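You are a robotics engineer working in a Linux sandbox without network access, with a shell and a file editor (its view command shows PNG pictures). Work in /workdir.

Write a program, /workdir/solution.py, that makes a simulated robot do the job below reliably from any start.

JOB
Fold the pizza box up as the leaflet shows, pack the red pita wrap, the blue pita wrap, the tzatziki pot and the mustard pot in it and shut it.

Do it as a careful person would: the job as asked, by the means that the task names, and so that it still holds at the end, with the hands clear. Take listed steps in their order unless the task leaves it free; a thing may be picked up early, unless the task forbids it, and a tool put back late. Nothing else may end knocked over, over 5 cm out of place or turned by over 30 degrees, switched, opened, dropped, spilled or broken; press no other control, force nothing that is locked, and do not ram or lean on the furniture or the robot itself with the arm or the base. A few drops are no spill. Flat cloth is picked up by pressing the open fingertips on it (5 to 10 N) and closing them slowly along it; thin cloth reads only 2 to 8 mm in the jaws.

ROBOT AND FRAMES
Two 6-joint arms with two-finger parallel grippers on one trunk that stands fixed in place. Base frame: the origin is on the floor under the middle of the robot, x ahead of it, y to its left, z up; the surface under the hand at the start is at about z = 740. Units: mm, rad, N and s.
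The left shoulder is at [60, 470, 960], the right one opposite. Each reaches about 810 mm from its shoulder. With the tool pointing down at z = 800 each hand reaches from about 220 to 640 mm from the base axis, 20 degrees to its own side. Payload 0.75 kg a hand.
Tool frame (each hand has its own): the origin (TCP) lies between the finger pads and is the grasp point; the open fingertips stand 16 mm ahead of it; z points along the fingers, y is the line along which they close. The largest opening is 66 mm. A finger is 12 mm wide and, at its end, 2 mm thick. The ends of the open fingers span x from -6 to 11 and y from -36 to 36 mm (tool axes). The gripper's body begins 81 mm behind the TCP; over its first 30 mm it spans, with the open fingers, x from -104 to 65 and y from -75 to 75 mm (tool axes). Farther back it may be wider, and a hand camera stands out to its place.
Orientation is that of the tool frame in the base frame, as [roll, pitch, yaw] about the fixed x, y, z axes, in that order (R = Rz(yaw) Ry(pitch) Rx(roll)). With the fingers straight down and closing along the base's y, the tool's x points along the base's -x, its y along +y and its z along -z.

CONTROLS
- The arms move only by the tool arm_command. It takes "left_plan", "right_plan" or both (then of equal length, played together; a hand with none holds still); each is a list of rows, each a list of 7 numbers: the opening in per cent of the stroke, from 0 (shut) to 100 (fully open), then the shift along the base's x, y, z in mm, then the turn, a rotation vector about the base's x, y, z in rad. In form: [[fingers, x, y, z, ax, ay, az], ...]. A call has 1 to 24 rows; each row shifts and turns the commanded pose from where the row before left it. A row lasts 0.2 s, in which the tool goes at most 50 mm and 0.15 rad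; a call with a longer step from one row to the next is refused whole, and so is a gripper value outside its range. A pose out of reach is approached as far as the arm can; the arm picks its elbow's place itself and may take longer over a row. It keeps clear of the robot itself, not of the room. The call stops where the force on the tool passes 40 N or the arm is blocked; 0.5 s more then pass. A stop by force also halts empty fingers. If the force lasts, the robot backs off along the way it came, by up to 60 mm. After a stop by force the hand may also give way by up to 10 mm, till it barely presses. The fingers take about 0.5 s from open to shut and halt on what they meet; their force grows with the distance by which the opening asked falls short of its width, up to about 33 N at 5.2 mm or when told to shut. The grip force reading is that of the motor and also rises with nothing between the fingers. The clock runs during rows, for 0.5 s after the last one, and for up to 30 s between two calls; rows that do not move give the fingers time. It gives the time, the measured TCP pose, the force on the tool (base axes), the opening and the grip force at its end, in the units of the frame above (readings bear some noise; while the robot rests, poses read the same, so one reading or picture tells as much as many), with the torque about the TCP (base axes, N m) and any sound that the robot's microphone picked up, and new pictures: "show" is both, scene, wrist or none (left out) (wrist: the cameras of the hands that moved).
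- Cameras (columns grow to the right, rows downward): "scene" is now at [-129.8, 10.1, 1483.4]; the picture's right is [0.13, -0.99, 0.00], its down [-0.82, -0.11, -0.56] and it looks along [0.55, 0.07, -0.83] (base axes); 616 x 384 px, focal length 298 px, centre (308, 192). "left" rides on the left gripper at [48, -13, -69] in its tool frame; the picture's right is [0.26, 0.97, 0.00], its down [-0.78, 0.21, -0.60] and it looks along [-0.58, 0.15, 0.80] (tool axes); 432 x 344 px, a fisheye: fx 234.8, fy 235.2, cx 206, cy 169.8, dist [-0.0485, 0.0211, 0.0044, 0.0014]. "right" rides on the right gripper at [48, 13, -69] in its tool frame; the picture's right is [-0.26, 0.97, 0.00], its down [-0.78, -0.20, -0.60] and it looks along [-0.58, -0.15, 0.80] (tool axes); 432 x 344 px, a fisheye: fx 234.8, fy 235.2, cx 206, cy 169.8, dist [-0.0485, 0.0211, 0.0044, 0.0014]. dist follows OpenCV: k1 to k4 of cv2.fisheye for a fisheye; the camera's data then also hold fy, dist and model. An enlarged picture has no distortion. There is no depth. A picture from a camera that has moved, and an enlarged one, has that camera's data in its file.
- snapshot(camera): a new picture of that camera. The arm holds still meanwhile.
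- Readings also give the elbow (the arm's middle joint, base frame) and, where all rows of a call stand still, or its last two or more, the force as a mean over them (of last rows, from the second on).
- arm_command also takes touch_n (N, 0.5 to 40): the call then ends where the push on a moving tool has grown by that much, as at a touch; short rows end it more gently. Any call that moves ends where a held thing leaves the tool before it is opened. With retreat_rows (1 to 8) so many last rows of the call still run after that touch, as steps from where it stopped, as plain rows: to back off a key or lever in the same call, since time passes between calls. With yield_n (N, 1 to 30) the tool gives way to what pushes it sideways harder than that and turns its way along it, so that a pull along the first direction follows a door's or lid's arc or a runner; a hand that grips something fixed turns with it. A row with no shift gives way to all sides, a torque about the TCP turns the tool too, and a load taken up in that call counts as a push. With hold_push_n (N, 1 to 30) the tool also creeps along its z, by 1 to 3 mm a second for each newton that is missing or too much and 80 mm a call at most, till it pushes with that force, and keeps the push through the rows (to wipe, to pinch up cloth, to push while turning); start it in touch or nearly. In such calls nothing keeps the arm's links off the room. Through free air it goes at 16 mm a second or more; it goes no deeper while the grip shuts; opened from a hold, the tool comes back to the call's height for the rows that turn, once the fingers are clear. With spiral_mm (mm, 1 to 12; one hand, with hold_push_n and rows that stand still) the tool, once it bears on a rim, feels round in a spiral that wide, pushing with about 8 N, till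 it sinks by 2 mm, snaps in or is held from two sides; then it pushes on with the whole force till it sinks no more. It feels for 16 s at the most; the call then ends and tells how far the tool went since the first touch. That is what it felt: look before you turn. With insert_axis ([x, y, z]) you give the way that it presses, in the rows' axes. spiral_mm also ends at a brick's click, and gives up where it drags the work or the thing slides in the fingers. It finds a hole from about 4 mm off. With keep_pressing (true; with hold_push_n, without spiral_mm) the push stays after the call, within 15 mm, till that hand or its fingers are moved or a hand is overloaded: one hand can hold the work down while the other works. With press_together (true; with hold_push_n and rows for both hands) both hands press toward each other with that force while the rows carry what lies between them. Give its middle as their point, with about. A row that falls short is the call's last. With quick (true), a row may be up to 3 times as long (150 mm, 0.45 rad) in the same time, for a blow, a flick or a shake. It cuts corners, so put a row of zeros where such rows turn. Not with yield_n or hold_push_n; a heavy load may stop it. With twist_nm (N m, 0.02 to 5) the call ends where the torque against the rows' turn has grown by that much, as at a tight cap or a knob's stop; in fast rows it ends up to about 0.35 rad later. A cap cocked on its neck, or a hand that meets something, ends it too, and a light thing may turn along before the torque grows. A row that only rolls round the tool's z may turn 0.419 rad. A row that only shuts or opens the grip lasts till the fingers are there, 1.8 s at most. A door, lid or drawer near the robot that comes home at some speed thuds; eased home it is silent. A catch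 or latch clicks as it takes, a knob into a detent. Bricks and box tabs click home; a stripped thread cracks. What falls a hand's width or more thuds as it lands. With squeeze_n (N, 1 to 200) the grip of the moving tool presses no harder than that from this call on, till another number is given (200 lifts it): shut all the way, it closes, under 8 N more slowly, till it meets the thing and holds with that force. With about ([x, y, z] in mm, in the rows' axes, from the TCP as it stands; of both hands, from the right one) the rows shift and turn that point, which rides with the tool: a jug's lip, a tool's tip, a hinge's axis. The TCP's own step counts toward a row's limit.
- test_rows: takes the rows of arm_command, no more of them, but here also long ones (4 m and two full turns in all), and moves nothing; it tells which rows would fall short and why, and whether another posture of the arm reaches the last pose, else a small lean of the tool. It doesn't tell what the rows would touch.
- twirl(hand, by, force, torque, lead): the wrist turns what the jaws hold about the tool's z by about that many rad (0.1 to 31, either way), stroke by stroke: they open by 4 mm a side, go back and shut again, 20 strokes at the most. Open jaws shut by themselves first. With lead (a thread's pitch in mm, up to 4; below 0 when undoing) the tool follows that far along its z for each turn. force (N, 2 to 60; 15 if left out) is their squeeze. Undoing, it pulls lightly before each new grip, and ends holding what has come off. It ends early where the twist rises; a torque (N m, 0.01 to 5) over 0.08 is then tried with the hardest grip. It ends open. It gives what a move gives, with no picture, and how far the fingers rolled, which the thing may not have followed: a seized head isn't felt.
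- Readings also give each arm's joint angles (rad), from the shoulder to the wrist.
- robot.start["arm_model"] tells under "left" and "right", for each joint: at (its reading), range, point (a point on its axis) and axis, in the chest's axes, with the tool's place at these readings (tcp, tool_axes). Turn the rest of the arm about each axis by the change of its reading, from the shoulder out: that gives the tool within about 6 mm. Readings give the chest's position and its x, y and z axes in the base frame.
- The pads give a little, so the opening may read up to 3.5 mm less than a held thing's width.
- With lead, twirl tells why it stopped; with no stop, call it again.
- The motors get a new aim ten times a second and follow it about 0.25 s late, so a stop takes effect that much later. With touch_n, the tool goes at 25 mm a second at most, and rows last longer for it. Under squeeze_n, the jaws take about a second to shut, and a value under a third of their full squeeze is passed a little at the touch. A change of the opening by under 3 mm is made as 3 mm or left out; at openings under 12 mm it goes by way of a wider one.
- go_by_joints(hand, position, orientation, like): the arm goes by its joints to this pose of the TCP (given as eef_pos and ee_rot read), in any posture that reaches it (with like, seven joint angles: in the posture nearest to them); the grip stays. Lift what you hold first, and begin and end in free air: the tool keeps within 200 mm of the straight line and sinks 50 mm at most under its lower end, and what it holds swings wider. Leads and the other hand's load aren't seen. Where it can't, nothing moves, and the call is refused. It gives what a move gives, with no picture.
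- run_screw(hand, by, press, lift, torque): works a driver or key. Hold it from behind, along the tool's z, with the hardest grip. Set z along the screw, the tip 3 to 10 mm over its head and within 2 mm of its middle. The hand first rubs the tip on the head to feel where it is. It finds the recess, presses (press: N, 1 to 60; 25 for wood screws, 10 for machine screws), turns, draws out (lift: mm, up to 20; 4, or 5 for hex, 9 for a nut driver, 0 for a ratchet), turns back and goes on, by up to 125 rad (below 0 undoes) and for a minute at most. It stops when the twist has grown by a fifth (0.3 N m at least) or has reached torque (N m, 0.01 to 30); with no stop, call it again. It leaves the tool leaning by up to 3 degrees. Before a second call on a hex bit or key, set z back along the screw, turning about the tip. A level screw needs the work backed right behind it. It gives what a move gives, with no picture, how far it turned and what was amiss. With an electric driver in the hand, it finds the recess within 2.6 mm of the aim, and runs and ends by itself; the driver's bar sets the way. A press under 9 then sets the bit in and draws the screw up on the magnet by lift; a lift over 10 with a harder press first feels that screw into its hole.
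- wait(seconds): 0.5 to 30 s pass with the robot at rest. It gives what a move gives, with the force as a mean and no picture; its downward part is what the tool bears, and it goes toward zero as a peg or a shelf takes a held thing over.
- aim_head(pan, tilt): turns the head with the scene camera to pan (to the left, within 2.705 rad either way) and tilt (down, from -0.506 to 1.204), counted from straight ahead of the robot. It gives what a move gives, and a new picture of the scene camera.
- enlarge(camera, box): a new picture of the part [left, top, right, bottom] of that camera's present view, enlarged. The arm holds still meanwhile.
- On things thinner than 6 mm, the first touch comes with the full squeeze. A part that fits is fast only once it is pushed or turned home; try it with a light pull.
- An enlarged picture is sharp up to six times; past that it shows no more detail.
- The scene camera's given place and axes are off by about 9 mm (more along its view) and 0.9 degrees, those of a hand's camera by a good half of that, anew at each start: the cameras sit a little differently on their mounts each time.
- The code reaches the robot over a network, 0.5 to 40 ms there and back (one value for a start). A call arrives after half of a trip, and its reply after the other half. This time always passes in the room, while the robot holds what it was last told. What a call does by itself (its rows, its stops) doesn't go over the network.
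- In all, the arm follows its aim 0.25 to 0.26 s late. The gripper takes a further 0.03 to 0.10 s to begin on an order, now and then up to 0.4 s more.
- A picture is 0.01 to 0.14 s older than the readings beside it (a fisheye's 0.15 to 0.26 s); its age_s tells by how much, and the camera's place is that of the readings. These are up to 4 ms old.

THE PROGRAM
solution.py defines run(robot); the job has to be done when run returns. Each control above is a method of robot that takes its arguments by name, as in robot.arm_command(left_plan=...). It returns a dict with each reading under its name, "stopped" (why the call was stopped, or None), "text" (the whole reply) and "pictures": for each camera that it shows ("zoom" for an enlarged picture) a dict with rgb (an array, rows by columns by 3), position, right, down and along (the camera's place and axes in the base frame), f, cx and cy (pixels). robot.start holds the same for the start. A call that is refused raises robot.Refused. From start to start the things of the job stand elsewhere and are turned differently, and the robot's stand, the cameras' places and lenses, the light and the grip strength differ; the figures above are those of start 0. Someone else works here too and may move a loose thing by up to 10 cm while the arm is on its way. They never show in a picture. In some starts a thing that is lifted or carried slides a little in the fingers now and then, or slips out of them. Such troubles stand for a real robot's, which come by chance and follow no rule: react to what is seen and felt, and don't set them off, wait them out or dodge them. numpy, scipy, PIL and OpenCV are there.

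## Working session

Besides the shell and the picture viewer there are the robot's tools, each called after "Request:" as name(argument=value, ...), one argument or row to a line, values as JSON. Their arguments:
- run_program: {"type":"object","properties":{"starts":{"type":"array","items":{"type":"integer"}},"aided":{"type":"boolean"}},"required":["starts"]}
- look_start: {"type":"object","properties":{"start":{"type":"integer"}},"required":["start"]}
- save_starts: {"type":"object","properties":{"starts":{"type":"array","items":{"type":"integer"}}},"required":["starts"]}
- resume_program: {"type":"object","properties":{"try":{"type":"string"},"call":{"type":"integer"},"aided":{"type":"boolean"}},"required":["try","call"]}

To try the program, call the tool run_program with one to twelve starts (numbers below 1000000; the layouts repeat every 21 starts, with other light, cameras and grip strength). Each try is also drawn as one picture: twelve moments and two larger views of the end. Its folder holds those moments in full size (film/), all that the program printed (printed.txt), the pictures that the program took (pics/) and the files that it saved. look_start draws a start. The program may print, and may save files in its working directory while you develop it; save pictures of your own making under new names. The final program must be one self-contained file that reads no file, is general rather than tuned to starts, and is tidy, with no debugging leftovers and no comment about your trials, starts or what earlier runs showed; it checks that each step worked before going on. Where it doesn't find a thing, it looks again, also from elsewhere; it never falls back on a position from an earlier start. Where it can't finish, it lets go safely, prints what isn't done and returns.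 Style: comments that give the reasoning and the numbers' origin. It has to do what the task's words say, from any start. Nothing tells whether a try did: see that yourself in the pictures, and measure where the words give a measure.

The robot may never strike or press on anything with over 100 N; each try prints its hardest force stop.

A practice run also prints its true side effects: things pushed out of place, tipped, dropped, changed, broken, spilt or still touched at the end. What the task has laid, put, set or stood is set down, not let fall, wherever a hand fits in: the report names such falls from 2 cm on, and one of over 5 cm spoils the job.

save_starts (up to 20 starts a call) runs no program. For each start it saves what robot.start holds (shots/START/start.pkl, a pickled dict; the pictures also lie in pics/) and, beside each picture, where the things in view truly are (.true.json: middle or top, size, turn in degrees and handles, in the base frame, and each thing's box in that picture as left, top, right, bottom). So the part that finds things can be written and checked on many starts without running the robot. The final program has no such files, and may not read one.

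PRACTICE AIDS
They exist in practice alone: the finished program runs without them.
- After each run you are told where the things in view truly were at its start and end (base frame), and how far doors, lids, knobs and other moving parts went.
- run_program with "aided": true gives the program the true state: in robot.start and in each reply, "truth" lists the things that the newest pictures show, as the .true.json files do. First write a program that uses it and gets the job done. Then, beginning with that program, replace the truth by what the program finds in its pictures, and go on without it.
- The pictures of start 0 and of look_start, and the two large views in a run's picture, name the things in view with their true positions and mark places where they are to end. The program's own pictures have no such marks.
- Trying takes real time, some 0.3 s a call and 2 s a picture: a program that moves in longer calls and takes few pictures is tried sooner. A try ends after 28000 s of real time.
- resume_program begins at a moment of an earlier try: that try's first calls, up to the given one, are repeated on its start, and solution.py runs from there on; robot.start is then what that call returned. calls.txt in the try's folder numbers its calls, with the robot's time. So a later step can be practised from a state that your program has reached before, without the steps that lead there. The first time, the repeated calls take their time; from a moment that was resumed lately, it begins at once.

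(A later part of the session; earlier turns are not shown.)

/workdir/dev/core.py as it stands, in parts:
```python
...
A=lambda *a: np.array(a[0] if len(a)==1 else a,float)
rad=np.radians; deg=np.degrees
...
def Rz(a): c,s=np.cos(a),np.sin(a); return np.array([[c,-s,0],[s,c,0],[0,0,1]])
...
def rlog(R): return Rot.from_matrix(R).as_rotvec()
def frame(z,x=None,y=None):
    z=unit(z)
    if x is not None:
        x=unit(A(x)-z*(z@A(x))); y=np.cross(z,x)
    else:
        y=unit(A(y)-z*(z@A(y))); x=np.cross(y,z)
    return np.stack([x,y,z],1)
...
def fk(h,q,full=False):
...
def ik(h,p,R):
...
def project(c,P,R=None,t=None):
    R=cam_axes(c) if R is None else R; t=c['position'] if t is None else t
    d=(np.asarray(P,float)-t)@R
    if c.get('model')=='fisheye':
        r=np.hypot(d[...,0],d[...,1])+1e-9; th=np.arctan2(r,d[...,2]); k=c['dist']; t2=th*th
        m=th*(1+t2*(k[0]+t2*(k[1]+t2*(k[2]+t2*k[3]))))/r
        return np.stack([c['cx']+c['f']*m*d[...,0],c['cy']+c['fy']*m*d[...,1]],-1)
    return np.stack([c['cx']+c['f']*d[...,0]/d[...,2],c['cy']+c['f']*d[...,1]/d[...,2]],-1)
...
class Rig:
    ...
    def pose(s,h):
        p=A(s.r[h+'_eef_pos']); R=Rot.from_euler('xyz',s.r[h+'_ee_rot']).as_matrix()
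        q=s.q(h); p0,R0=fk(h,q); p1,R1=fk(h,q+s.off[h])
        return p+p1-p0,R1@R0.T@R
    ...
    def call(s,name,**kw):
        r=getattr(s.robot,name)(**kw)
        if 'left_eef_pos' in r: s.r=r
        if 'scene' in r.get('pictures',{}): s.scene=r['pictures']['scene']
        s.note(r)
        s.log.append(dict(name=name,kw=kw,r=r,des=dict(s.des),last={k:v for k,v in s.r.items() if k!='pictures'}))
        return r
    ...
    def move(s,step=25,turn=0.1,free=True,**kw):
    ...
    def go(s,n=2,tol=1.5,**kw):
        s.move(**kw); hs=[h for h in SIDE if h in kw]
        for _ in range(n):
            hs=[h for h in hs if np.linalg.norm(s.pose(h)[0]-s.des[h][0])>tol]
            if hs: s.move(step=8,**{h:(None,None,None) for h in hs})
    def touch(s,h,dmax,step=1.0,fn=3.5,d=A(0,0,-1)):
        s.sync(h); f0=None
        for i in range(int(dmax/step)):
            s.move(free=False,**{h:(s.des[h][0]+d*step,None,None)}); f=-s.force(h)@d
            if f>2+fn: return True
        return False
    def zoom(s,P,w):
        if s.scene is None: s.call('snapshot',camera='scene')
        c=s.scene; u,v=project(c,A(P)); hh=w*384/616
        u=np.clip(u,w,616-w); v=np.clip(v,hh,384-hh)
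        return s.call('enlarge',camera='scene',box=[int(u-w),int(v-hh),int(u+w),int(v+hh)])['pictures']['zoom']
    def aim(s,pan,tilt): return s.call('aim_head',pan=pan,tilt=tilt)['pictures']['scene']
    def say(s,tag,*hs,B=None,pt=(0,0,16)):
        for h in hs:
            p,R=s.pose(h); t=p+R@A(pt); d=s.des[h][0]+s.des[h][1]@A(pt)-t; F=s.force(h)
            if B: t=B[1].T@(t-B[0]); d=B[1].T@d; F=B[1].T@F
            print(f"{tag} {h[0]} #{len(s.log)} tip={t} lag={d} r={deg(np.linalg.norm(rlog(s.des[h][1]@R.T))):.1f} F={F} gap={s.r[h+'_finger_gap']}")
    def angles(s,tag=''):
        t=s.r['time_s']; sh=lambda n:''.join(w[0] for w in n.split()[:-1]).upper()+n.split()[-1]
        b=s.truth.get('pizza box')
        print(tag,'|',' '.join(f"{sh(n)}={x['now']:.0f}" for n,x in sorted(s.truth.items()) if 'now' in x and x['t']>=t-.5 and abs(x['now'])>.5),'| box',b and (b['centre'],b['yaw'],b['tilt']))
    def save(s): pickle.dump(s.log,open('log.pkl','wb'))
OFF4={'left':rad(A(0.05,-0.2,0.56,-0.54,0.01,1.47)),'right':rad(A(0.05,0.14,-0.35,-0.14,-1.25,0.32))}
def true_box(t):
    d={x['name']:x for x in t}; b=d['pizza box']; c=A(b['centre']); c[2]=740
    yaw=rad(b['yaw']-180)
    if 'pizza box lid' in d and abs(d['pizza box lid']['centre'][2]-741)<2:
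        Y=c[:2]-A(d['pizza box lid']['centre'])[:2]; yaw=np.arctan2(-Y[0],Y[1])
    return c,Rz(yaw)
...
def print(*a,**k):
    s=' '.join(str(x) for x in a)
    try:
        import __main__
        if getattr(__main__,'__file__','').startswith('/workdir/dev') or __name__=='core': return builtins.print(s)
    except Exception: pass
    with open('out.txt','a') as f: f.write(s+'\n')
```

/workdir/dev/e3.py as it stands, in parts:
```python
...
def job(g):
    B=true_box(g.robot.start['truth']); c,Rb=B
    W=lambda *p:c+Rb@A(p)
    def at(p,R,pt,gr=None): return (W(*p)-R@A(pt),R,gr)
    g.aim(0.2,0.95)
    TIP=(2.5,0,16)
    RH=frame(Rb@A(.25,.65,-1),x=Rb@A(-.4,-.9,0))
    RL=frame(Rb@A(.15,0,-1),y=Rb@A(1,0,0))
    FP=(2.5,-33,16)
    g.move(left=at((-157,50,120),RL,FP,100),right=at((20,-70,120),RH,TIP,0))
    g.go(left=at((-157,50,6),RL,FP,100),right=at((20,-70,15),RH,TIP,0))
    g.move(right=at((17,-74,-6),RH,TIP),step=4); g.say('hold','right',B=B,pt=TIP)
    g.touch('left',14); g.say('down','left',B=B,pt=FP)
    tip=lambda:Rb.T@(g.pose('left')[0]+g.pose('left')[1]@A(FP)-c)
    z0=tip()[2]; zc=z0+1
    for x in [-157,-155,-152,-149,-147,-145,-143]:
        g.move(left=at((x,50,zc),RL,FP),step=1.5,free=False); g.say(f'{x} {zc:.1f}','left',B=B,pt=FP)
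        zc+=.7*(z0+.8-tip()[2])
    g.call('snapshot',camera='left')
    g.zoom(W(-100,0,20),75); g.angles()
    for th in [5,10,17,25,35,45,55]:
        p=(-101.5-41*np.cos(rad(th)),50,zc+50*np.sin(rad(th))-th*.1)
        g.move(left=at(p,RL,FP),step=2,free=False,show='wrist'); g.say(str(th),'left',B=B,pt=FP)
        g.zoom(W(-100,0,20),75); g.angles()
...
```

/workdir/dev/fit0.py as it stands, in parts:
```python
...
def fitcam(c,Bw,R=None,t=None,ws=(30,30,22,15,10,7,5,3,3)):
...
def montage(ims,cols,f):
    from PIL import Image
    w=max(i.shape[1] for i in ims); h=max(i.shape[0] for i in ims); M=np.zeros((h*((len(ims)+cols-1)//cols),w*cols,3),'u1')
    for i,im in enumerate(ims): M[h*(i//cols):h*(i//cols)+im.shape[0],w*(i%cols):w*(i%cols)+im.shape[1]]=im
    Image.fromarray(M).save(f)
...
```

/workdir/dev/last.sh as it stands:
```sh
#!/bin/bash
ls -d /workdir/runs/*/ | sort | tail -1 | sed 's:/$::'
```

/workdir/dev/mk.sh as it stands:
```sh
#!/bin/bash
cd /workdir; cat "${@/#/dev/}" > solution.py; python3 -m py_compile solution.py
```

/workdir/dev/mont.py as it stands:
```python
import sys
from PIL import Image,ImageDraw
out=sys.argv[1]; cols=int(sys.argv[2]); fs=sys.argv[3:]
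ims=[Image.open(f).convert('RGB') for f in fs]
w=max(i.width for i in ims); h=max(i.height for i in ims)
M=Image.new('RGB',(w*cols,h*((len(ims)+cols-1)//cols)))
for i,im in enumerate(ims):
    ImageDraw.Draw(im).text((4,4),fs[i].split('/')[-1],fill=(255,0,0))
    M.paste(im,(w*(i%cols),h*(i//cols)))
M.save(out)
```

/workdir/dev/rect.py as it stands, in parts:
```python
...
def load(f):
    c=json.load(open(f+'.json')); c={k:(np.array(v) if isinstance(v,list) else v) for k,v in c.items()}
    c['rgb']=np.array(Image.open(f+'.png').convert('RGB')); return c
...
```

```bash
cd /workdir; R=$(dev/last.sh); cat $R/out.txt; python3 dev/mont.py v/a.png 4 $(ls $R/pics/*left.png | sed -n '2p;4p;6p;9p')
```

```text
hold r #6 tip=[ 19.6 -70.7   6.8] lag=[ -2.6  -3.3 -12.8] r=1.3 F=[ 0.  -1.7 12.1] gap=0.0
down l #13 tip=[-157.4   53.    -0.2] lag=[ 0.3 -1.4 -0.9] r=0.4 F=[-0.5  1.  10.7] gap=65.9
-157 0.8 l #14 tip=[-156.    47.2    2. ] lag=[-1.   2.8 -1.2] r=0.5 F=[-1.3  0.9 -2.3] gap=65.9
-155 -0.2 l #15 tip=[-155.5   48.9    0.4] lag=[ 0.5  1.1 -0.6] r=0.2 F=[-2.3  3.1  2. ] gap=65.9
-152 -0.1 l #16 tip=[-151.9   47.8   -0. ] lag=[-0.1  2.2 -0.1] r=0.4 F=[-3.2  3.   0.8] gap=65.9
-149 0.3 l #17 tip=[-151.1   47.6    0.1] lag=[2.1 2.4 0.2] r=0.4 F=[-4.5  4.2  1.7] gap=65.9
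-147 0.6 l #18 tip=[-150.8   47.6    0.1] lag=[3.8 2.4 0.5] r=0.3 F=[-9.2  4.5  4.9] gap=65.9
-145 1.0 l #19 tip=[-149.5   48.6   -0.2] lag=[4.5 1.4 1.2] r=0.3 F=[-8.   4.3  3.5] gap=65.9
-143 1.5 l #20 tip=[-149.3   48.6   -0.2] lag=[6.3 1.4 1.8] r=0.5 F=[-9.8  4.5  4.7] gap=65.9
 |  | box ([424.0, 131.0, 741.0], 179.0, 0)
5 l #23 tip=[-146.5   49.8    2. ] lag=[4.2 0.2 3.9] r=0.7 F=[-4.3  0.3 -5.3] gap=65.9
 | Rside=2 | box ([426.0, 131.0, 741.0], 179.0, 0)
10 l #25 tip=[-143.5   48.9    7.7] lag=[1.7 1.1 2. ] r=0.3 F=[-1.   0.2 -3.1] gap=65.9
 | Rside=1 | box ([426.0, 131.0, 741.0], 178.0, 0)
17 l #27 tip=[-140.5   47.3   14.6] lag=[-0.2  2.7  0.4] r=0.4 F=[-0.2  0.3 -3.9] gap=65.9
 | Rside=1 | box ([426.0, 131.0, 741.0], 178.0, 0)
25 l #29 tip=[-137.7   47.3   20.6] lag=[-1.   2.7  0.1] r=0.4 F=[-0.2  0.6 -3.4] gap=65.9
 | Rside=1 | box ([426.0, 131.0, 741.0], 178.0, 0)
35 l #31 tip=[-134.8   46.4   26.6] lag=[-0.3  3.6  0.7] r=0.4 F=[-0.8  0.8 -2.8] gap=65.9
 | Rside=1 | box ([426.0, 131.0, 741.0], 178.0, 0)
45 l #33 tip=[-129.9   46.4   32.2] lag=[-0.6  3.6  0.7] r=0.3 F=[-1.1  0.3 -4.4] gap=65.9
 | Rside=1 | box ([426.0, 131.0, 741.0], 178.0, 0)
55 l #35 tip=[-124.4   46.8   36.9] lag=[-0.6  3.2  0.7] r=0.3 F=[-0.3  0.8 -3.7] gap=65.9
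 | Rside=1 | box ([426.0, 131.0, 741.0], 178.0, 0)
(-115, 50, 36) l #37 tip=[-114.7   46.9   34.8] lag=[-0.3  3.1  1.2] r=0.2 F=[-2.3  3.5  1.3] gap=65.9
 | Rside=1 | box ([426.0, 131.0, 741.0], 178.0, 0)
(-103, 50, 36) l #39 tip=[-103.1   47.3   35.3] lag=[0.1 2.7 0.7] r=0.2 F=[-3.5  3.4  0.3] gap=65.9
 | Rside=1 | box ([426.0, 131.0, 741.0], 178.0, 0)
after | Rside=1 | box ([426.0, 131.0, 741.0], 178.0, 0)
after | Rside=1 | box ([426.0, 131.0, 741.0], 178.0, 0)
after | Rside=1 | box ([426.0, 131.0, 741.0], 178.0, 0)
```

View /workdir/v/a.png

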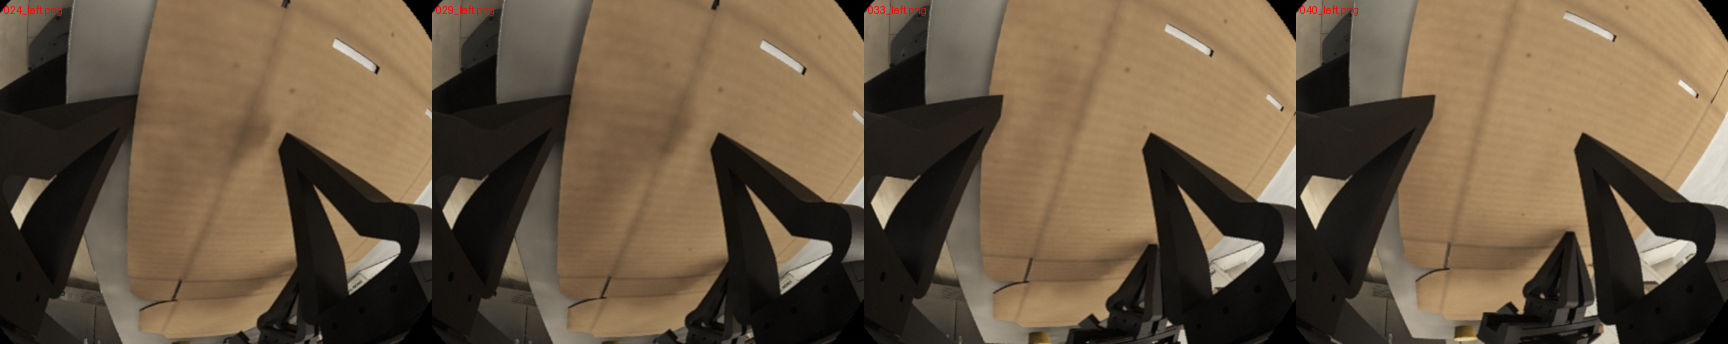

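```bash
cd /workdir; python3 - <<'E'
s=open('dev/e3.py').read()
s=s.replace(",50,",",-60,").replace("(20,-70,","(50,-60,").replace("(17,-74,-6)","(47,-64,-10)").replace("A(.25,.65,-1)","A(.45,.7,-1)").replace("-41*np","-40*np").replace("-145,-143]","-145,-143,-141]")
open('dev/e3.py','w').write(s)
E
dev/mk.sh core.py e3.py
```

```text
(no output)
```

Request:
run_program(
  starts=[4],
  aided=true,
)

```text
start 4: the program ran to its end; ended at 53 s after 48 calls; force stops 0; side effects: pita box is still touched; picture: runs/012_start4/film.png
truly, at the start (base frame, mm): pizza box middle [421.0, 130.0, 741.0], turned 180.0 degrees; red pita wrap middle [511.0, 491.0, 757.0], turned 43.0 degrees; pizza box inside top [421.0, 128.0, 743.0], turned 180.0 degrees; blue pita wrap middle [507.0, -371.0, 757.0], turned -161.0 degrees; tzatziki pot middle [343.0, 400.0, 756.0], turned -138.0 degrees; mustard pot middle [379.0, -352.0, 756.0], turned -132.0 degrees; pizza box right back ear middle [294.0, 0.0, 741.0], turned to 0.0 degrees (shut 90.0, open 0.0); pizza box back wall middle [420.0, -2.0, 741.0], turned to -0.0 degrees (shut 90.0, open 0.0); pizza box right lid wing middle [303.0, -130.0, 741.0], turned to 0.0 degrees (shut 90.0, open 0.0); pizza box lid middle [419.0, -128.0, 741.0], turned to 0.0 degrees (shut 90.0, open 0.0); pizza box right side middle [295.0, 130.0, 741.0], turned to 0.0 degrees (shut 90.0, open 0.0); pizza box left back ear middle [546.0, -2.0, 741.0], turned to 0.0 degrees (shut 90.0, open 0.0); pizza box left lid wing middle [536.0, -132.0, 741.0], turned to 0.0 degrees (shut 90.0, open 0.0); pizza box right front ear middle [296.0, 263.0, 741.0], turned to -0.0 degrees (shut 90.0, open 0.0); pizza box lid flap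 middle [418.0, -249.0, 741.0], turned to 0.0 degrees (shut 90.0, open 0.0); pizza box front wall middle [422.0, 261.0, 741.0], turned to -0.0 degrees (shut 90.0, open 0.0)
truly, at the end (base frame, mm): pizza box middle [444.0, 119.0, 741.0], turned 178.0 degrees; red pita wrap middle [511.0, 491.0, 757.0], turned 43.0 degrees; pizza box inside top [444.0, 117.0, 743.0], turned 178.0 degrees; blue pita wrap middle [507.0, -371.0, 757.0], turned -161.0 degrees; tzatziki pot middle [343.0, 400.0, 756.0], turned -138.0 degrees; mustard pot middle [379.0, -352.0, 756.0], turned -132.0 degrees; pizza box back wall middle [440.0, -13.0, 741.0], turned to 0.0 degrees (shut 90.0, open 0.0); pizza box right side middle [318.0, 122.0, 742.0], turned to 0.1 degrees (shut 90.0, open 0.0); pizza box right back ear middle [314.0, -9.0, 742.0], turned to 0.0 degrees (shut 90.0, open 0.0); pizza box left back ear middle [566.0, -15.0, 742.0], turned to 0.1 degrees (shut 90.0, open 0.0); pizza box left side middle [570.0, 115.0, 742.0], turned to 0.1 degrees (shut 90.0, open 0.0); pizza box lid middle [437.0, -139.0, 742.0], turned to -0.0 degrees (shut 90.0, open 0.0); pizza box right front ear middle [321.0, 254.0, 742.0], turned to -0.0 degrees (shut 90.0, open 0.0); pizza box front wall middle [447.0, 250.0, 742.0], turned to 0.0 degrees (shut 90.0, open 0.0); pizza box right lid wing middle [320.0, -139.0, 742.0], turned to 0.0 degrees (shut 90.0, open 0.0); pizza box left lid wing middle [553.0, -145.0, 742.0], turned to 0.0 degrees (shut 90.0, open 0.0)
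truly, parts that move: pizza box right back ear turns from 90 (shut) to 0 (open) degrees: 0 at the start, 0 to 0 on the way, 0 at the end; pizza box back wall turns from 90 (shut) to 0 (open) degrees: -0 at the start, -0 to -0 on the way, 0 at the end; pizza box right lid wing turns from 90 (shut) to 0 (open) degrees: 0 at the start, 0 to 0 on the way, 0 at the end; pizza box lid turns from 90 (shut) to 0 (open) degrees: 0 at the start, 0 to 0 on the way, -0 at the end; pizza box right side turns from 90 (shut) to 0 (open) degrees: 0 at the start, 0 to 5.7 on the way, 0.1 at the end; pizza box left back ear turns from 90 (shut) to 0 (open) degrees: 0 at the start, 0 to 0.1 on the way, 0.1 at the end; pizza box left lid wing turns from 90 (shut) to 0 (open) degrees: 0 at the start, 0 to 0 on the way, 0 at the end; pizza box right front ear turns from 90 (shut) to 0 (open) degrees: -0 at the start, -0 to -0 on the way, -0 at the end
```

```bash
cd /workdir; R=$(dev/last.sh); cat $R/out.txt; python3 dev/mont.py v/a.png 4 $(ls $R/pics/*left.png | sed -n '2p;4p;6p;9p')
```

```text
hold r #5 tip=[ 49.3 -59.7   7.5] lag=[ -2.3  -4.3 -17.5] r=1.5 F=[-2.4 -1.5 12.8] gap=0.0
down l #13 tip=[-156.5  -62.6    0.1] lag=[-0.5  1.4 -3.2] r=0.2 F=[-3.1  6.5  8. ] gap=65.9
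-157 1.1 l #14 tip=[-155.8  -63.5    2.7] lag=[-1.2  3.5 -1.6] r=0.8 F=[ 0.8 -1.6 -2.9] gap=65.9
-155 -0.1 l #15 tip=[-153.6  -60.9    0.4] lag=[-1.4  0.9 -0.5] r=0.5 F=[-3.2  3.5  0.6] gap=65.9
-152 0.2 l #16 tip=[-151.   -60.9    0.5] lag=[-1.   0.9 -0.3] r=0.6 F=[-3.1  4.8  0.9] gap=65.9
-149 0.5 l #17 tip=[-150.9  -60.9    0.4] lag=[1.9 0.9 0.2] r=0.3 F=[-4.6  5.3  0.8] gap=65.9
-147 0.9 l #18 tip=[-150.7  -61.     0.3] lag=[3.7 1.  0.6] r=0.3 F=[-6.5  6.   2.2] gap=65.9
-145 1.4 l #19 tip=[-150.3  -61.1    0.3] lag=[5.3 1.1 1.1] r=0.4 F=[-8.9  6.7  3. ] gap=65.9
-143 1.8 l #20 tip=[-149.5  -61.7    0.5] lag=[6.5 1.7 1.3] r=0.5 F=[-7.5  5.8  1.5] gap=65.9
-141 2.1 l #21 tip=[-149.   -61.9    0.3] lag=[8.  1.9 1.8] r=0.6 F=[-9.2  3.7  1.7] gap=65.9
 |  | box ([424.0, 130.0, 741.0], 180.0, 0)
5 l #24 tip=[-148.3  -61.8    2.4] lag=[6.9 1.8 4. ] r=0.5 F=[-4.5  0.4 -5. ] gap=65.9
 | Rside=2 | box ([425.0, 130.0, 741.0], 180.0, 0)
10 l #26 tip=[-148.   -61.9    5.3] lag=[7.1 1.9 4.9] r=0.7 F=[-6.4 -0.4 -5.3] gap=65.9
 | Rside=6 | box ([425.0, 130.0, 741.0], 180.0, 0)
17 l #28 tip=[-143.6  -60.7   12.1] lag=[3.9 0.7 3.4] r=0.6 F=[-3.8  0.7 -5.9] gap=65.4
 |  | box ([425.0, 130.0, 741.0], 180.0, 0)
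25 l #30 tip=[-143.1  -60.4   15.3] lag=[5.3 0.4 5.8] r=0.7 F=[-4.8 -0.1 -5.5] gap=65.3
 |  | box ([425.0, 130.0, 741.0], 180.0, 0)
35 l #32 tip=[-141.7  -60.    19.3] lag=[7.5 0.  8.4] r=1.0 F=[-5.9  2.3 -7.3] gap=65.0
 |  | box ([426.0, 129.0, 741.0], 180.0, 0)
45 l #34 tip=[-139.1  -60.8   24.8] lag=[9.3 0.8 8.6] r=1.2 F=[-7.  2. -6.] gap=65.0
 |  | box ([428.0, 128.0, 741.0], 179.0, 0)
55 l #36 tip=[-135.9  -61.2   29.5] lag=[11.5  1.2  8.5] r=1.5 F=[-9.   3.7 -7.9] gap=64.6
 |  | box ([431.0, 127.0, 741.0], 179.0, 0)
(-115, -60, 36) l #38 tip=[-130.7  -63.5   30. ] lag=[15.7  3.5  6. ] r=1.5 F=[-15.4   9.2  -0.9] gap=64.2
 |  | box ([436.0, 123.0, 741.0], 179.0, 0)
(-103, -60, 36) l #40 tip=[-123.5  -66.3   29.9] lag=[20.5  6.3  6.1] r=2.2 F=[-20.4   9.5   1.9] gap=63.5
 |  | box ([444.0, 118.0, 741.0], 179.0, 0)
after |  | box ([444.0, 118.0, 741.0], 178.0, 0)
after |  | box ([444.0, 118.0, 741.0], 178.0, 0)
after |  | box ([444.0, 118.0, 741.0], 178.0, 0)
```

View /workdir/v/a.png

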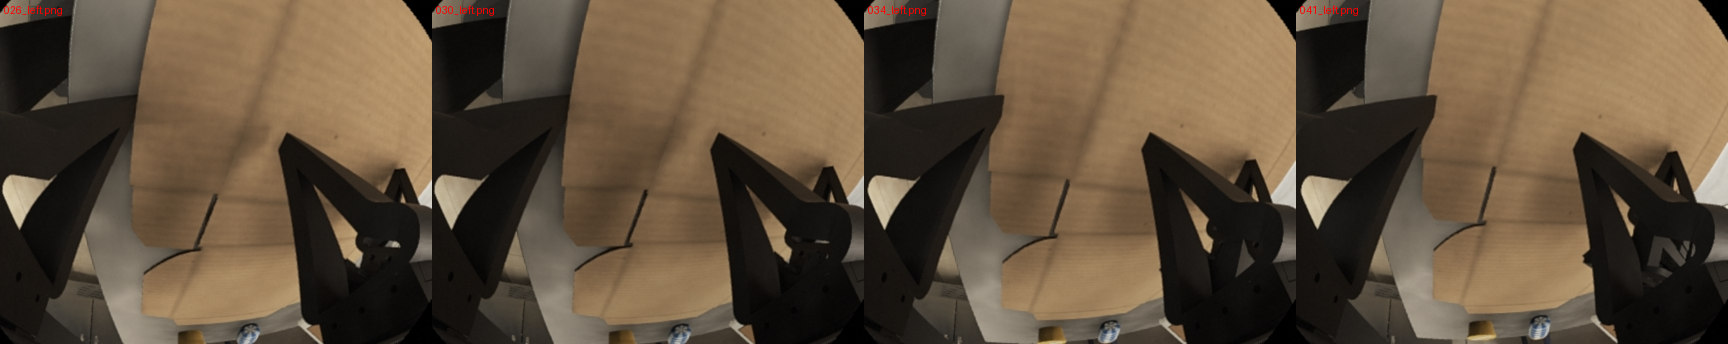

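```bash
cd /workdir; R=$(dev/last.sh); python3 dev/mont.py v/a.png 2 $(ls $R/pics/*zoom.png | sed -n '3p;9p')
```

```text
(no output)
```

View /workdir/v/a.png

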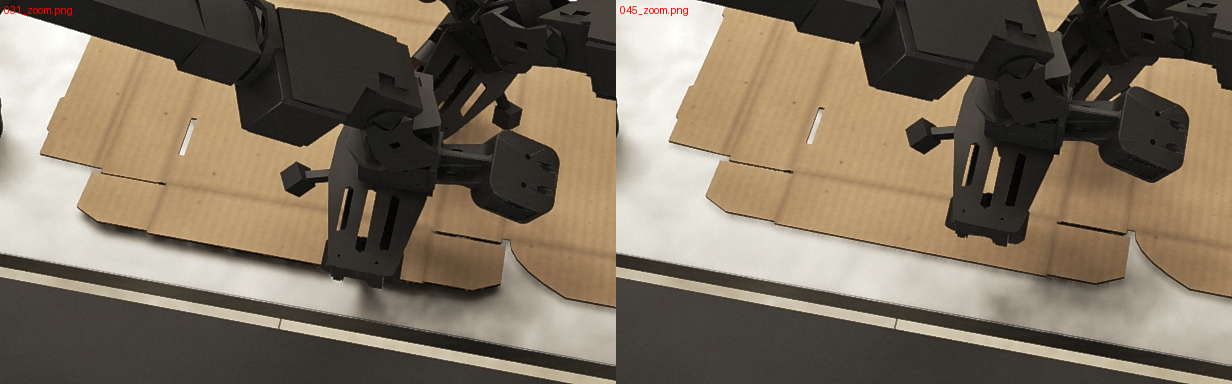

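```bash
cd /workdir; cat > dev/e5.py <<'E'
def run(robot):
    g=Rig(robot,OFF4)
    try: job(g)
    finally: g.save()
def job(g):
    D=frame([0,0,-1],x=[-1,0,0])
    g.move(right=(A(330,-480,1000),D,100),left=(A(380,450,1000),D,100))
    g.aim(0.1,0.9); g.zoom(A(420,35,740),125)
    for x in [100,130,160,190,220]:
        g.move(left=(A(x,120,1000),D,100))
        r=g.robot.test_rows(left_plan=[[100,0,0,-10,0,0,0]]*24); print(x,r['text'])
    P=A(400,130,900)
    for z,gaps,n in [([.55,-.8,-.5],[100],12),([.55,-.8,-.5],[0],4),([0.1,-.1,-1],[100],4)]:
        R0=frame(z,x=[-.6,.8,0] if z[2]<-.9 else [0,0,-1]); R0=R0@Rz(ik('left',P+R0[:,2]*70,R0)[5])
        for a in np.linspace(-2.8,2.8,n) if n>4 else [-1.57,0,1.57]:
            R=R0@Rz(a)
            if abs(rlog(R@g.des['left'][1].T)).max()>1.2: g.move(left=(P+R0[:,2]*70,R0,gaps[0]))
            g.move(left=[(P+R[:,2]*70,R,gaps[0])]+[(None,None,None)]*3); g.zoom(P,75)
E
dev/mk.sh core.py e5.py
```

```text
(no output)
```

Request:
run_program(
  starts=[4],
)

```text
start 4: the program ran to its end; ended at 86 s after 55 calls; force stops 0; side effects: none; picture: runs/013_start4/film.png
truly, at the start (base frame, mm): pizza box middle [421.0, 130.0, 741.0], turned 180.0 degrees; red pita wrap middle [511.0, 491.0, 757.0], turned 43.0 degrees; pizza box inside top [421.0, 128.0, 743.0], turned 180.0 degrees; blue pita wrap middle [507.0, -371.0, 757.0], turned -161.0 degrees; tzatziki pot middle [343.0, 400.0, 756.0], turned -138.0 degrees; mustard pot middle [379.0, -352.0, 756.0], turned -132.0 degrees; pizza box right back ear middle [294.0, 0.0, 741.0], turned to 0.0 degrees (shut 90.0, open 0.0); pizza box back wall middle [420.0, -2.0, 741.0], turned to -0.0 degrees (shut 90.0, open 0.0); pizza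 box right lid wing middle [303.0, -130.0, 741.0], turned to 0.0 degrees (shut 90.0, open 0.0); pizza box lid middle [419.0, -128.0, 741.0], turned to 0.0 degrees (shut 90.0, open 0.0); pizza box right side middle [295.0, 130.0, 741.0], turned to 0.0 degrees (shut 90.0, open 0.0); pizza box left back ear middle [546.0, -2.0, 741.0], turned to 0.0 degrees (shut 90.0, open 0.0); pizza box left lid wing middle [536.0, -132.0, 741.0], turned to 0.0 degrees (shut 90.0, open 0.0); pizza box right front ear middle [296.0, 263.0, 741.0], turned to -0.0 degrees (shut 90.0, open 0.0); pizza box lid flap middle [418.0, -249.0, 741.0], turned to 0.0 degrees (shut 90.0, open 0.0); pizza box front wall middle [422.0, 261.0, 741.0], turned to -0.0 degrees (shut 90.0, open 0.0)
truly, at the end (base frame, mm): pizza box middle [421.0, 130.0, 741.0], turned 180.0 degrees; red pita wrap middle [511.0, 491.0, 757.0], turned 43.0 degrees; pizza box inside top [421.0, 128.0, 743.0], turned 180.0 degrees; blue pita wrap middle [507.0, -371.0, 757.0], turned -161.0 degrees; tzatziki pot middle [343.0, 400.0, 756.0], turned -138.0 degrees; mustard pot middle [379.0, -352.0, 756.0], turned -132.0 degrees; pizza box right side middle [295.0, 130.0, 741.0], turned to 0.0 degrees (shut 90.0, open 0.0); pizza box back wall middle [420.0, -2.0, 741.0], turned to -0.0 degrees (shut 90.0, open 0.0); pizza box front wall middle [422.0, 261.0, 741.0], turned to -0.0 degrees (shut 90.0, open 0.0); pizza box left side middle [547.0, 129.0, 741.0], turned to 0.0 degrees (shut 90.0, open 0.0); pizza box wall top middle [422.0, 289.0, 741.0], turned to 0.0 degrees (shut 90.0, open 0.0); pizza box right back ear middle [294.0, 0.0, 741.0], turned to 0.0 degrees (shut 90.0, open 0.0); pizza box right front ear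 middle [296.0, 263.0, 741.0], turned to -0.0 degrees (shut 90.0, open 0.0); pizza box left back ear middle [546.0, -2.0, 741.0], turned to 0.0 degrees (shut 90.0, open 0.0); pizza box inner wall middle [422.0, 316.0, 741.0], turned to 0.0 degrees (shut 90.0, open 0.0); pizza box left front ear middle [548.0, 261.0, 741.0], turned to -0.0 degrees (shut 90.0, open 0.0)
truly, parts that move: pizza box right back ear turns from 90 (shut) to 0 (open) degrees: 0 at the start, 0 to 0 on the way, 0 at the end; pizza box back wall turns from 90 (shut) to 0 (open) degrees: -0 at the start, -0 to -0 on the way, -0 at the end; pizza box right lid wing turns from 90 (shut) to 0 (open) degrees: 0 at the start, 0 to 0 on the way, 0 at the end; pizza box lid turns from 90 (shut) to 0 (open) degrees: 0 at the start, 0 to 0 on the way, 0 at the end; pizza box right side turns from 90 (shut) to 0 (open) degrees: 0 at the start, 0 to 0 on the way, 0 at the end; pizza box left back ear turns from 90 (shut) to 0 (open) degrees: 0 at the start, 0 to 0 on the way, 0 at the end; pizza box left lid wing turns from 90 (shut) to 0 (open) degrees: 0 at the start, 0 to 0 on the way, 0 at the end; pizza box right front ear turns from 90 (shut) to 0 (open) degrees: -0 at the start, -0 to -0 on the way, -0 at the end
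```

```bash
cd /workdir; R=$(dev/last.sh); cat $R/out.txt; ls $R/pics/*zoom.png | wc -l;  python3 dev/mont.py v/a.png 3 $(ls $R/pics/*zoom.png | sed -n '2p;4p;7p;9p;14p;15p')
```

```text
100 left hand would fall short: row 16, 17, 18, 19, 20, 21, 22, 23, 24 (row 16: the arm would meet the robot's body; short by 7.0 mm and 0.0 rad; no clear posture reaches the last pose from here)
130 left hand would fall short: row 16, 17, 18, 19, 20, 21, 22, 23, 24 (row 16: the arm would meet the robot's body; short by 7.0 mm and 0.0 rad; no clear posture reaches the last pose from here)
160 left hand would fall short: row 16, 17, 18, 19, 20, 21, 22, 23, 24 (row 16: the arm would meet the robot's body; short by 7.0 mm and 0.0 rad; no clear posture reaches the last pose from here)
190 left hand would fall short: row 19, 20, 21, 22, 23, 24 (row 19: the arm would meet the robot's body; short by 10.0 mm and 0.0 rad; no clear posture reaches the last pose from here; it does with the tool turned by [-0.367, 0.384, 0.0] rad about the base axes)
220 every row is in reach
19
```

View /workdir/v/a.png

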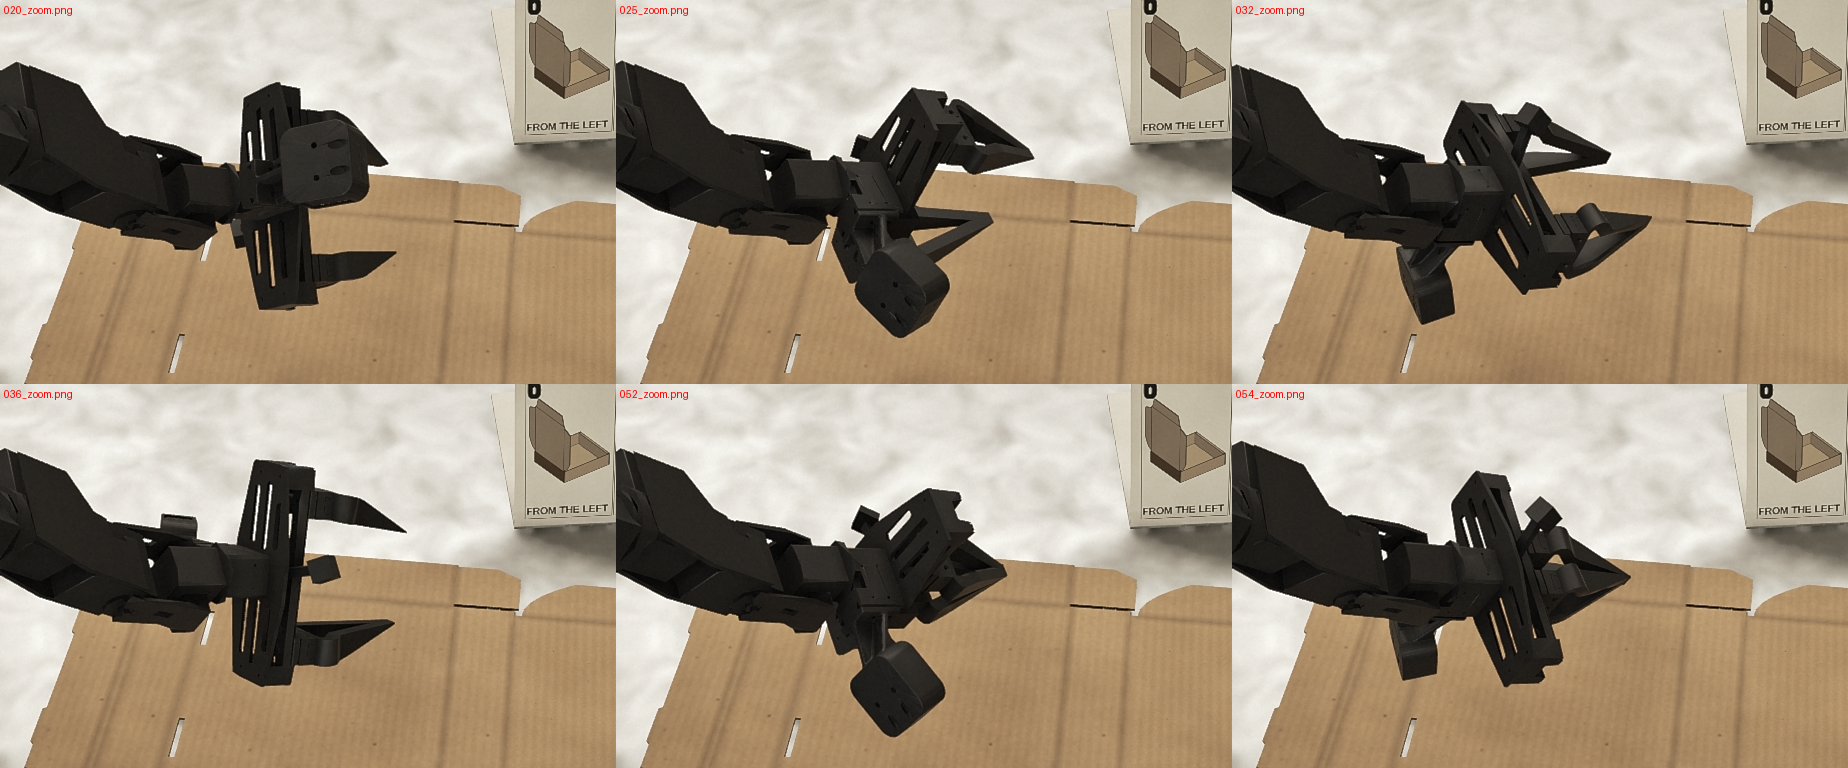

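```bash
cd /workdir/dev; cat > carve.py <<'E'
from fit0 import *
log=pickle.load(open('/workdir/runs/013_start4/log.pkl','rb'))
Bw=true_box(json.load(open('/workdir/shots/4/pics/000_scene.true.json'))['things'])
Z=[e for e in log if e['name']=='enlarge']
c0=Z[0]['r']['pictures']['zoom']; f=fitcam(c0,Bw,ws=(40,40,30,20,10,7,5,3,3)); print('scene err',f['x'][:3],deg(f['x'][3:]),f['rms'],f['n'],f['sd'][:3])
gx=np.arange(-130,85,2.);gy=np.arange(-90,91,2.);gz=np.arange(-220,25,2.)
G=np.stack(np.meshgrid(gx,gy,gz,indexing='ij'),-1).reshape(-1,3); miss=np.zeros(len(G),int)
for e in Z[1:]:
    r=e['last']; 
    if r['left_finger_gap']<60: continue
    c=e['r']['pictures']['zoom']; q=np.delete(A(r['left_joint angles']),2); p,R=fk('left',q+OFF4['left'])
    m=cv2.dilate((c['rgb'].max(2)<95).astype('u1'),np.ones((3,3),'u1'))
    u=np.round(project(c,G@R.T+p,f['R'],f['t'])).astype(int); ok=(u[:,0]>=0)&(u[:,1]>=0)&(u[:,0]<616)&(u[:,1]<384)
    miss[ok]+=m[u[ok,1],u[ok,0]]==0
V=(miss<=0).reshape(len(gx),len(gy),len(gz)); np.savez('vox.npz',V=V,gx=gx,gy=gy,gz=gz)
for k in range(len(gz)-1,-1,-3):
    s=V[:,:,k]
    if not s.any(): continue
    o=f'z={gz[k]:5.0f} '
    for nm,sel in (('y>22',gy>22),('y<-22',gy<-22),('mid',np.abs(gy)<=22)):
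        t=s[:,sel]
        if t.any(): o+=f'| {nm} x {gx[t.any(1)].min():.0f}..{gx[t.any(1)].max():.0f} y {gy[sel][t.any(0)].min():.0f}..{gy[sel][t.any(0)].max():.0f} '
    if gz[k]>-160 or k%2==0: print(o)
ims=[cv2.resize(np.dstack([255-np.clip(V.sum(a)*12,0,200)-55*V.any(a)]*3).astype('u1'),None,fx=4,fy=4,interpolation=0) for a in range(3)]
montage(ims,3,'/workdir/v/a.png')
E
python3 carve.py
```

```text
scene err [  1.3 -12.7  -4.3] [ 0.1 -0.2 -0. ] 0.2924738725285315 531 [1.2 2.2 1.2]
z=   12 | y>22 x -2..6 y 34..36 | y<-22 x 2..6 y -36..-36 
z=    6 | y>22 x -4..8 y 36..38 | y<-22 x -2..8 y -40..-36 
z=    0 | y>22 x -6..10 y 34..42 | y<-22 x -6..10 y -42..-36 
z=   -6 | y>22 x -10..10 y 36..44 | y<-22 x -8..10 y -46..-36 
z=  -12 | y>22 x -12..12 y 36..48 | y<-22 x -10..12 y -48..-38 
z=  -18 | y>22 x -14..14 y 36..50 | y<-22 x -12..14 y -50..-38 
z=  -24 | y>22 x -16..16 y 36..52 | y<-22 x -14..16 y -52..-38 
z=  -30 | y>22 x -18..16 y 36..54 | y<-22 x -16..18 y -54..-38 
z=  -36 | y>22 x -20..20 y 36..54 | y<-22 x -20..22 y -56..-40 
z=  -42 | y>22 x -22..22 y 36..56 | y<-22 x -22..24 y -56..-38 
z=  -48 | y>22 x -24..24 y 36..60 | y<-22 x -24..24 y -62..-38 | mid x -22..-20 y 0..4 
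z=  -54 | y>22 x -24..26 y 38..64 | y<-22 x -26..24 y -62..-38 | mid x -24..-18 y 0..6 
z=  -60 | y>22 x -24..26 y 36..66 | y<-22 x -28..22 y -64..-36 | mid x -26..-20 y -2..8 
z=  -66 | y>22 x -22..24 y 24..72 | y<-22 x -26..20 y -70..-24 | mid x -30..6 y -22..22 
z=  -72 | y>22 x -22..22 y 24..72 | y<-22 x -26..20 y -72..-24 | mid x -28..54 y -22..22 
z=  -78 | y>22 x -28..20 y 24..74 | y<-22 x -28..20 y -74..-24 | mid x -34..58 y -22..22 
z=  -84 | y>22 x -26..22 y 24..74 | y<-22 x -30..22 y -74..-24 | mid x -36..60 y -22..22 
z=  -90 | y>22 x -32..22 y 24..76 | y<-22 x -34..30 y -74..-24 | mid x -100..54 y -22..22 
z=  -96 | y>22 x -32..26 y 24..74 | y<-22 x -32..30 y -74..-24 | mid x -104..30 y -22..22 
z= -102 | y>22 x -24..22 y 24..68 | y<-22 x -26..26 y -68..-24 | mid x -108..24 y -22..22 
z= -108 | y>22 x -84..10 y 24..60 | y<-22 x -102..16 y -60..-24 | mid x -110..22 y -22..22 
z= -114 | y>22 x -86..2 y 24..32 | y<-22 x -106..-2 y -26..-24 | mid x -112..18 y -22..22 
z= -120 | y>22 x -90..-74 y 24..26 | y<-22 x -100..-76 y -26..-24 | mid x -108..18 y -22..22 
z= -126 | y>22 x -94..-76 y 24..26 | y<-22 x -88..-76 y -26..-24 | mid x -100..18 y -22..22 
z= -132 | y>22 x -80..-80 y 24..24 | mid x -90..20 y -22..22 
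z= -138 | y<-22 x -18..-18 y -24..-24 | mid x -78..20 y -22..20 
z= -144 | y<-22 x -12..2 y -28..-24 | mid x -24..20 y -22..20 
z= -150 | y>22 x -2..2 y 24..24 | y<-22 x -24..2 y -32..-24 | mid x -24..24 y -22..22 
z= -156 | y>22 x -2..14 y 24..26 | y<-22 x -18..-2 y -34..-24 | mid x -28..28 y -22..22 
z= -168 | y>22 x -18..18 y 24..28 | y<-22 x -18..20 y -30..-24 | mid x -30..30 y -22..22 
z= -180 | y>22 x -18..16 y 24..30 | y<-22 x -2..18 y -30..-24 | mid x -30..30 y -22..22 
z= -192 | y>22 x -16..16 y 24..30 | y<-22 x -12..18 y -28..-24 | mid x -30..30 y -22..22 
z= -204 | y>22 x -6..8 y 24..24 | y<-22 x -10..6 y -24..-24 | mid x -24..24 y -22..22 
z= -216 | mid x -18..22 y -18..18 
```

View /workdir/v/a.png

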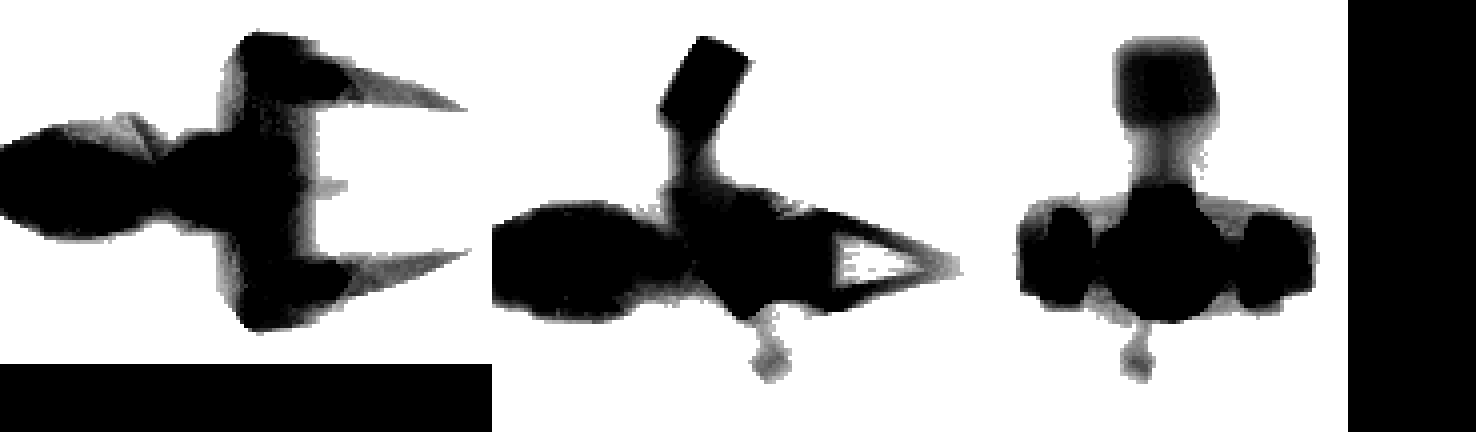

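```bash
cd /workdir; cat > dev/e3.py <<'E'
def run(robot):
    g=Rig(robot,OFF4)
    try: job(g)
    finally: g.save()
def job(g):
    B=true_box(g.robot.start['truth']); c,Rb=B
    W=lambda *p:c+Rb@A(p)
    def at(p,R,pt,gr=None): return (W(*p)-R@A(pt),R,gr)
    g.aim(0.2,0.95)
    TIP=(2.5,0,16); Y=-30
    RH=frame(Rb@A(.6,.8,-1),x=Rb@A(-.6,-.8,0))
    RL=frame(Rb@A(.12,-.1,-1),y=Rb@A(-1,0,0))
    FP=(2.5,33,16)
    g.move(left=(A(300,300,950),frame([0,0,-1],x=[-1,-.3,0]),100))
    g.move(left=at((-157,Y,120),RL,FP,100),right=at((85,Y,120),RH,TIP,0))
    g.go(left=at((-157,Y,6),RL,FP,100),right=at((85,Y,15),RH,TIP,0))
    g.move(right=at((82,Y-4,-18),RH,TIP),step=4); g.say('hold','right',B=B,pt=TIP)
    g.touch('left',14); g.say('down','left',B=B,pt=FP)
    tip=lambda:Rb.T@(g.pose('left')[0]+g.pose('left')[1]@A(FP)-c)
    z0=tip()[2]; zc=z0+.5
    for x in [-155,-152,-148,-144,-140]:
        g.move(left=at((x,Y,zc),RL,FP),step=1.5,free=False); g.say(f'{x} {zc:.1f}','left',B=B,pt=FP)
        zc+=.7*(z0+.5-tip()[2])
    g.move(left=[at((-101.5+11-50*np.cos(rad(th)),Y,zc+50*np.sin(rad(th))),RL,FP) for th in range(5,46,5)],step=5,free=False,show='wrist'); g.say('45','left',B=B,pt=FP)
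    g.zoom(W(-100,0,20),75); g.angles()
    for x in [-115,-103,-90,-80]:
        g.move(left=at((x,Y,33),RL,FP),step=4,free=False,show='wrist'); g.say(str(x),'left',B=B,pt=FP)
        g.zoom(W(-100,0,20),75); g.angles('held')
        g.move(left=at((-143,Y,28),RL,FP),step=4,free=False); g.zoom(W(-100,0,20),75); g.angles('free')
    for i in range(2):
        g.call('wait',seconds=10); g.zoom(W(-100,0,20),75); g.angles('after')
E
dev/mk.sh core.py e3.py
```

```text
(no output)
```

Request:
run_program(
  starts=[4],
  aided=true,
)

```text
start 4: the program ran to its end; ended at 69 s after 41 calls; force stops 0; side effects: pita box is still touched; picture: runs/014_start4/film.png
truly, at the start (base frame, mm): pizza box middle [421.0, 130.0, 741.0], turned 180.0 degrees; red pita wrap middle [511.0, 491.0, 757.0], turned 43.0 degrees; pizza box inside top [421.0, 128.0, 743.0], turned 180.0 degrees; blue pita wrap middle [507.0, -371.0, 757.0], turned -161.0 degrees; tzatziki pot middle [343.0, 400.0, 756.0], turned -138.0 degrees; mustard pot middle [379.0, -352.0, 756.0], turned -132.0 degrees; pizza box right back ear middle [294.0, 0.0, 741.0], turned to 0.0 degrees (shut 90.0, open 0.0); pizza box back wall middle [420.0, -2.0, 741.0], turned to -0.0 degrees (shut 90.0, open 0.0); pizza box right lid wing middle [303.0, -130.0, 741.0], turned to 0.0 degrees (shut 90.0, open 0.0); pizza box lid middle [419.0, -128.0, 741.0], turned to 0.0 degrees (shut 90.0, open 0.0); pizza box right side middle [295.0, 130.0, 741.0], turned to 0.0 degrees (shut 90.0, open 0.0); pizza box left back ear middle [546.0, -2.0, 741.0], turned to 0.0 degrees (shut 90.0, open 0.0); pizza box left lid wing middle [536.0, -132.0, 741.0], turned to 0.0 degrees (shut 90.0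, open 0.0); pizza box right front ear middle [296.0, 263.0, 741.0], turned to -0.0 degrees (shut 90.0, open 0.0); pizza box lid flap middle [418.0, -249.0, 741.0], turned to 0.0 degrees (shut 90.0, open 0.0); pizza box front wall middle [422.0, 261.0, 741.0], turned to -0.0 degrees (shut 90.0, open 0.0)
truly, at the end (base frame, mm): pizza box middle [431.0, 129.0, 741.0], turned 180.0 degrees; red pita wrap middle [511.0, 491.0, 757.0], turned 43.0 degrees; pizza box inside top [431.0, 128.0, 743.0], turned 180.0 degrees; tzatziki pot middle [343.0, 400.0, 756.0], turned -138.0 degrees; mustard pot middle [379.0, -352.0, 756.0], turned -132.0 degrees; pizza box right side middle [305.0, 130.0, 742.0], turned to 0.2 degrees (shut 90.0, open 0.0); pizza box left side middle [557.0, 129.0, 742.0], turned to 0.9 degrees (shut 90.0, open 0.0); pizza box right back ear middle [304.0, -1.0, 742.0], turned to 0.4 degrees (shut 90.0, open 0.0); pizza box left back ear middle [556.0, -2.0, 742.0], turned to 0.2 degrees (shut 90.0, open 0.0); pizza box back wall middle [430.0, -2.0, 741.0], turned to 0.1 degrees (shut 90.0, open 0.0); pizza box right front ear middle [305.0, 262.0, 742.0], turned to 0.6 degrees (shut 90.0, open 0.0); pizza box left front ear middle [557.0, 261.0, 742.0], turned to 0.0 degrees (shut 90.0, open 0.0); pizza box front wall middle [431.0, 261.0, 742.0], turned to 0.0 degrees (shut 90.0, open 0.0); pizza box wall top middle [432.0, 289.0, 742.0], turned to -0.0 degrees (shut 90.0, open 0.0); pizza box inner wall middle [432.0, 316.0, 742.0], turned to -0.0 degrees (shut 90.0, open 0.0); pizza box lid middle [430.0, -128.0, 742.0], turned to -0.0 degrees (shut 90.0, open 0.0)
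truly, parts that move: pizza box right back ear turns from 90 (shut) to 0 (open) degrees: 0 at the start, 0 to 0.4 on the way, 0.4 at the end; pizza box back wall turns from 90 (shut) to 0 (open) degrees: -0 at the start, -0 to 0.1 on the way, 0.1 at the end; pizza box right lid wing turns from 90 (shut) to 0 (open) degrees: 0 at the start, 0 to 0 on the way, 0 at the end; pizza box lid turns from 90 (shut) to 0 (open) degrees: 0 at the start, 0 to 0 on the way, -0 at the end; pizza box right side turns from 90 (shut) to 0 (open) degrees: 0 at the start, 0 to 0.2 on the way, 0.2 at the end; pizza box left back ear turns from 90 (shut) to 0 (open) degrees: 0 at the start, 0 to 0.2 on the way, 0.2 at the end; pizza box left lid wing turns from 90 (shut) to 0 (open) degrees: 0 at the start, 0 to 0.8 on the way, 0.8 at the end; pizza box right front ear turns from 90 (shut) to 0 (open) degrees: -0 at the start, -0 to 0.7 on the way, 0.6 at the end
```

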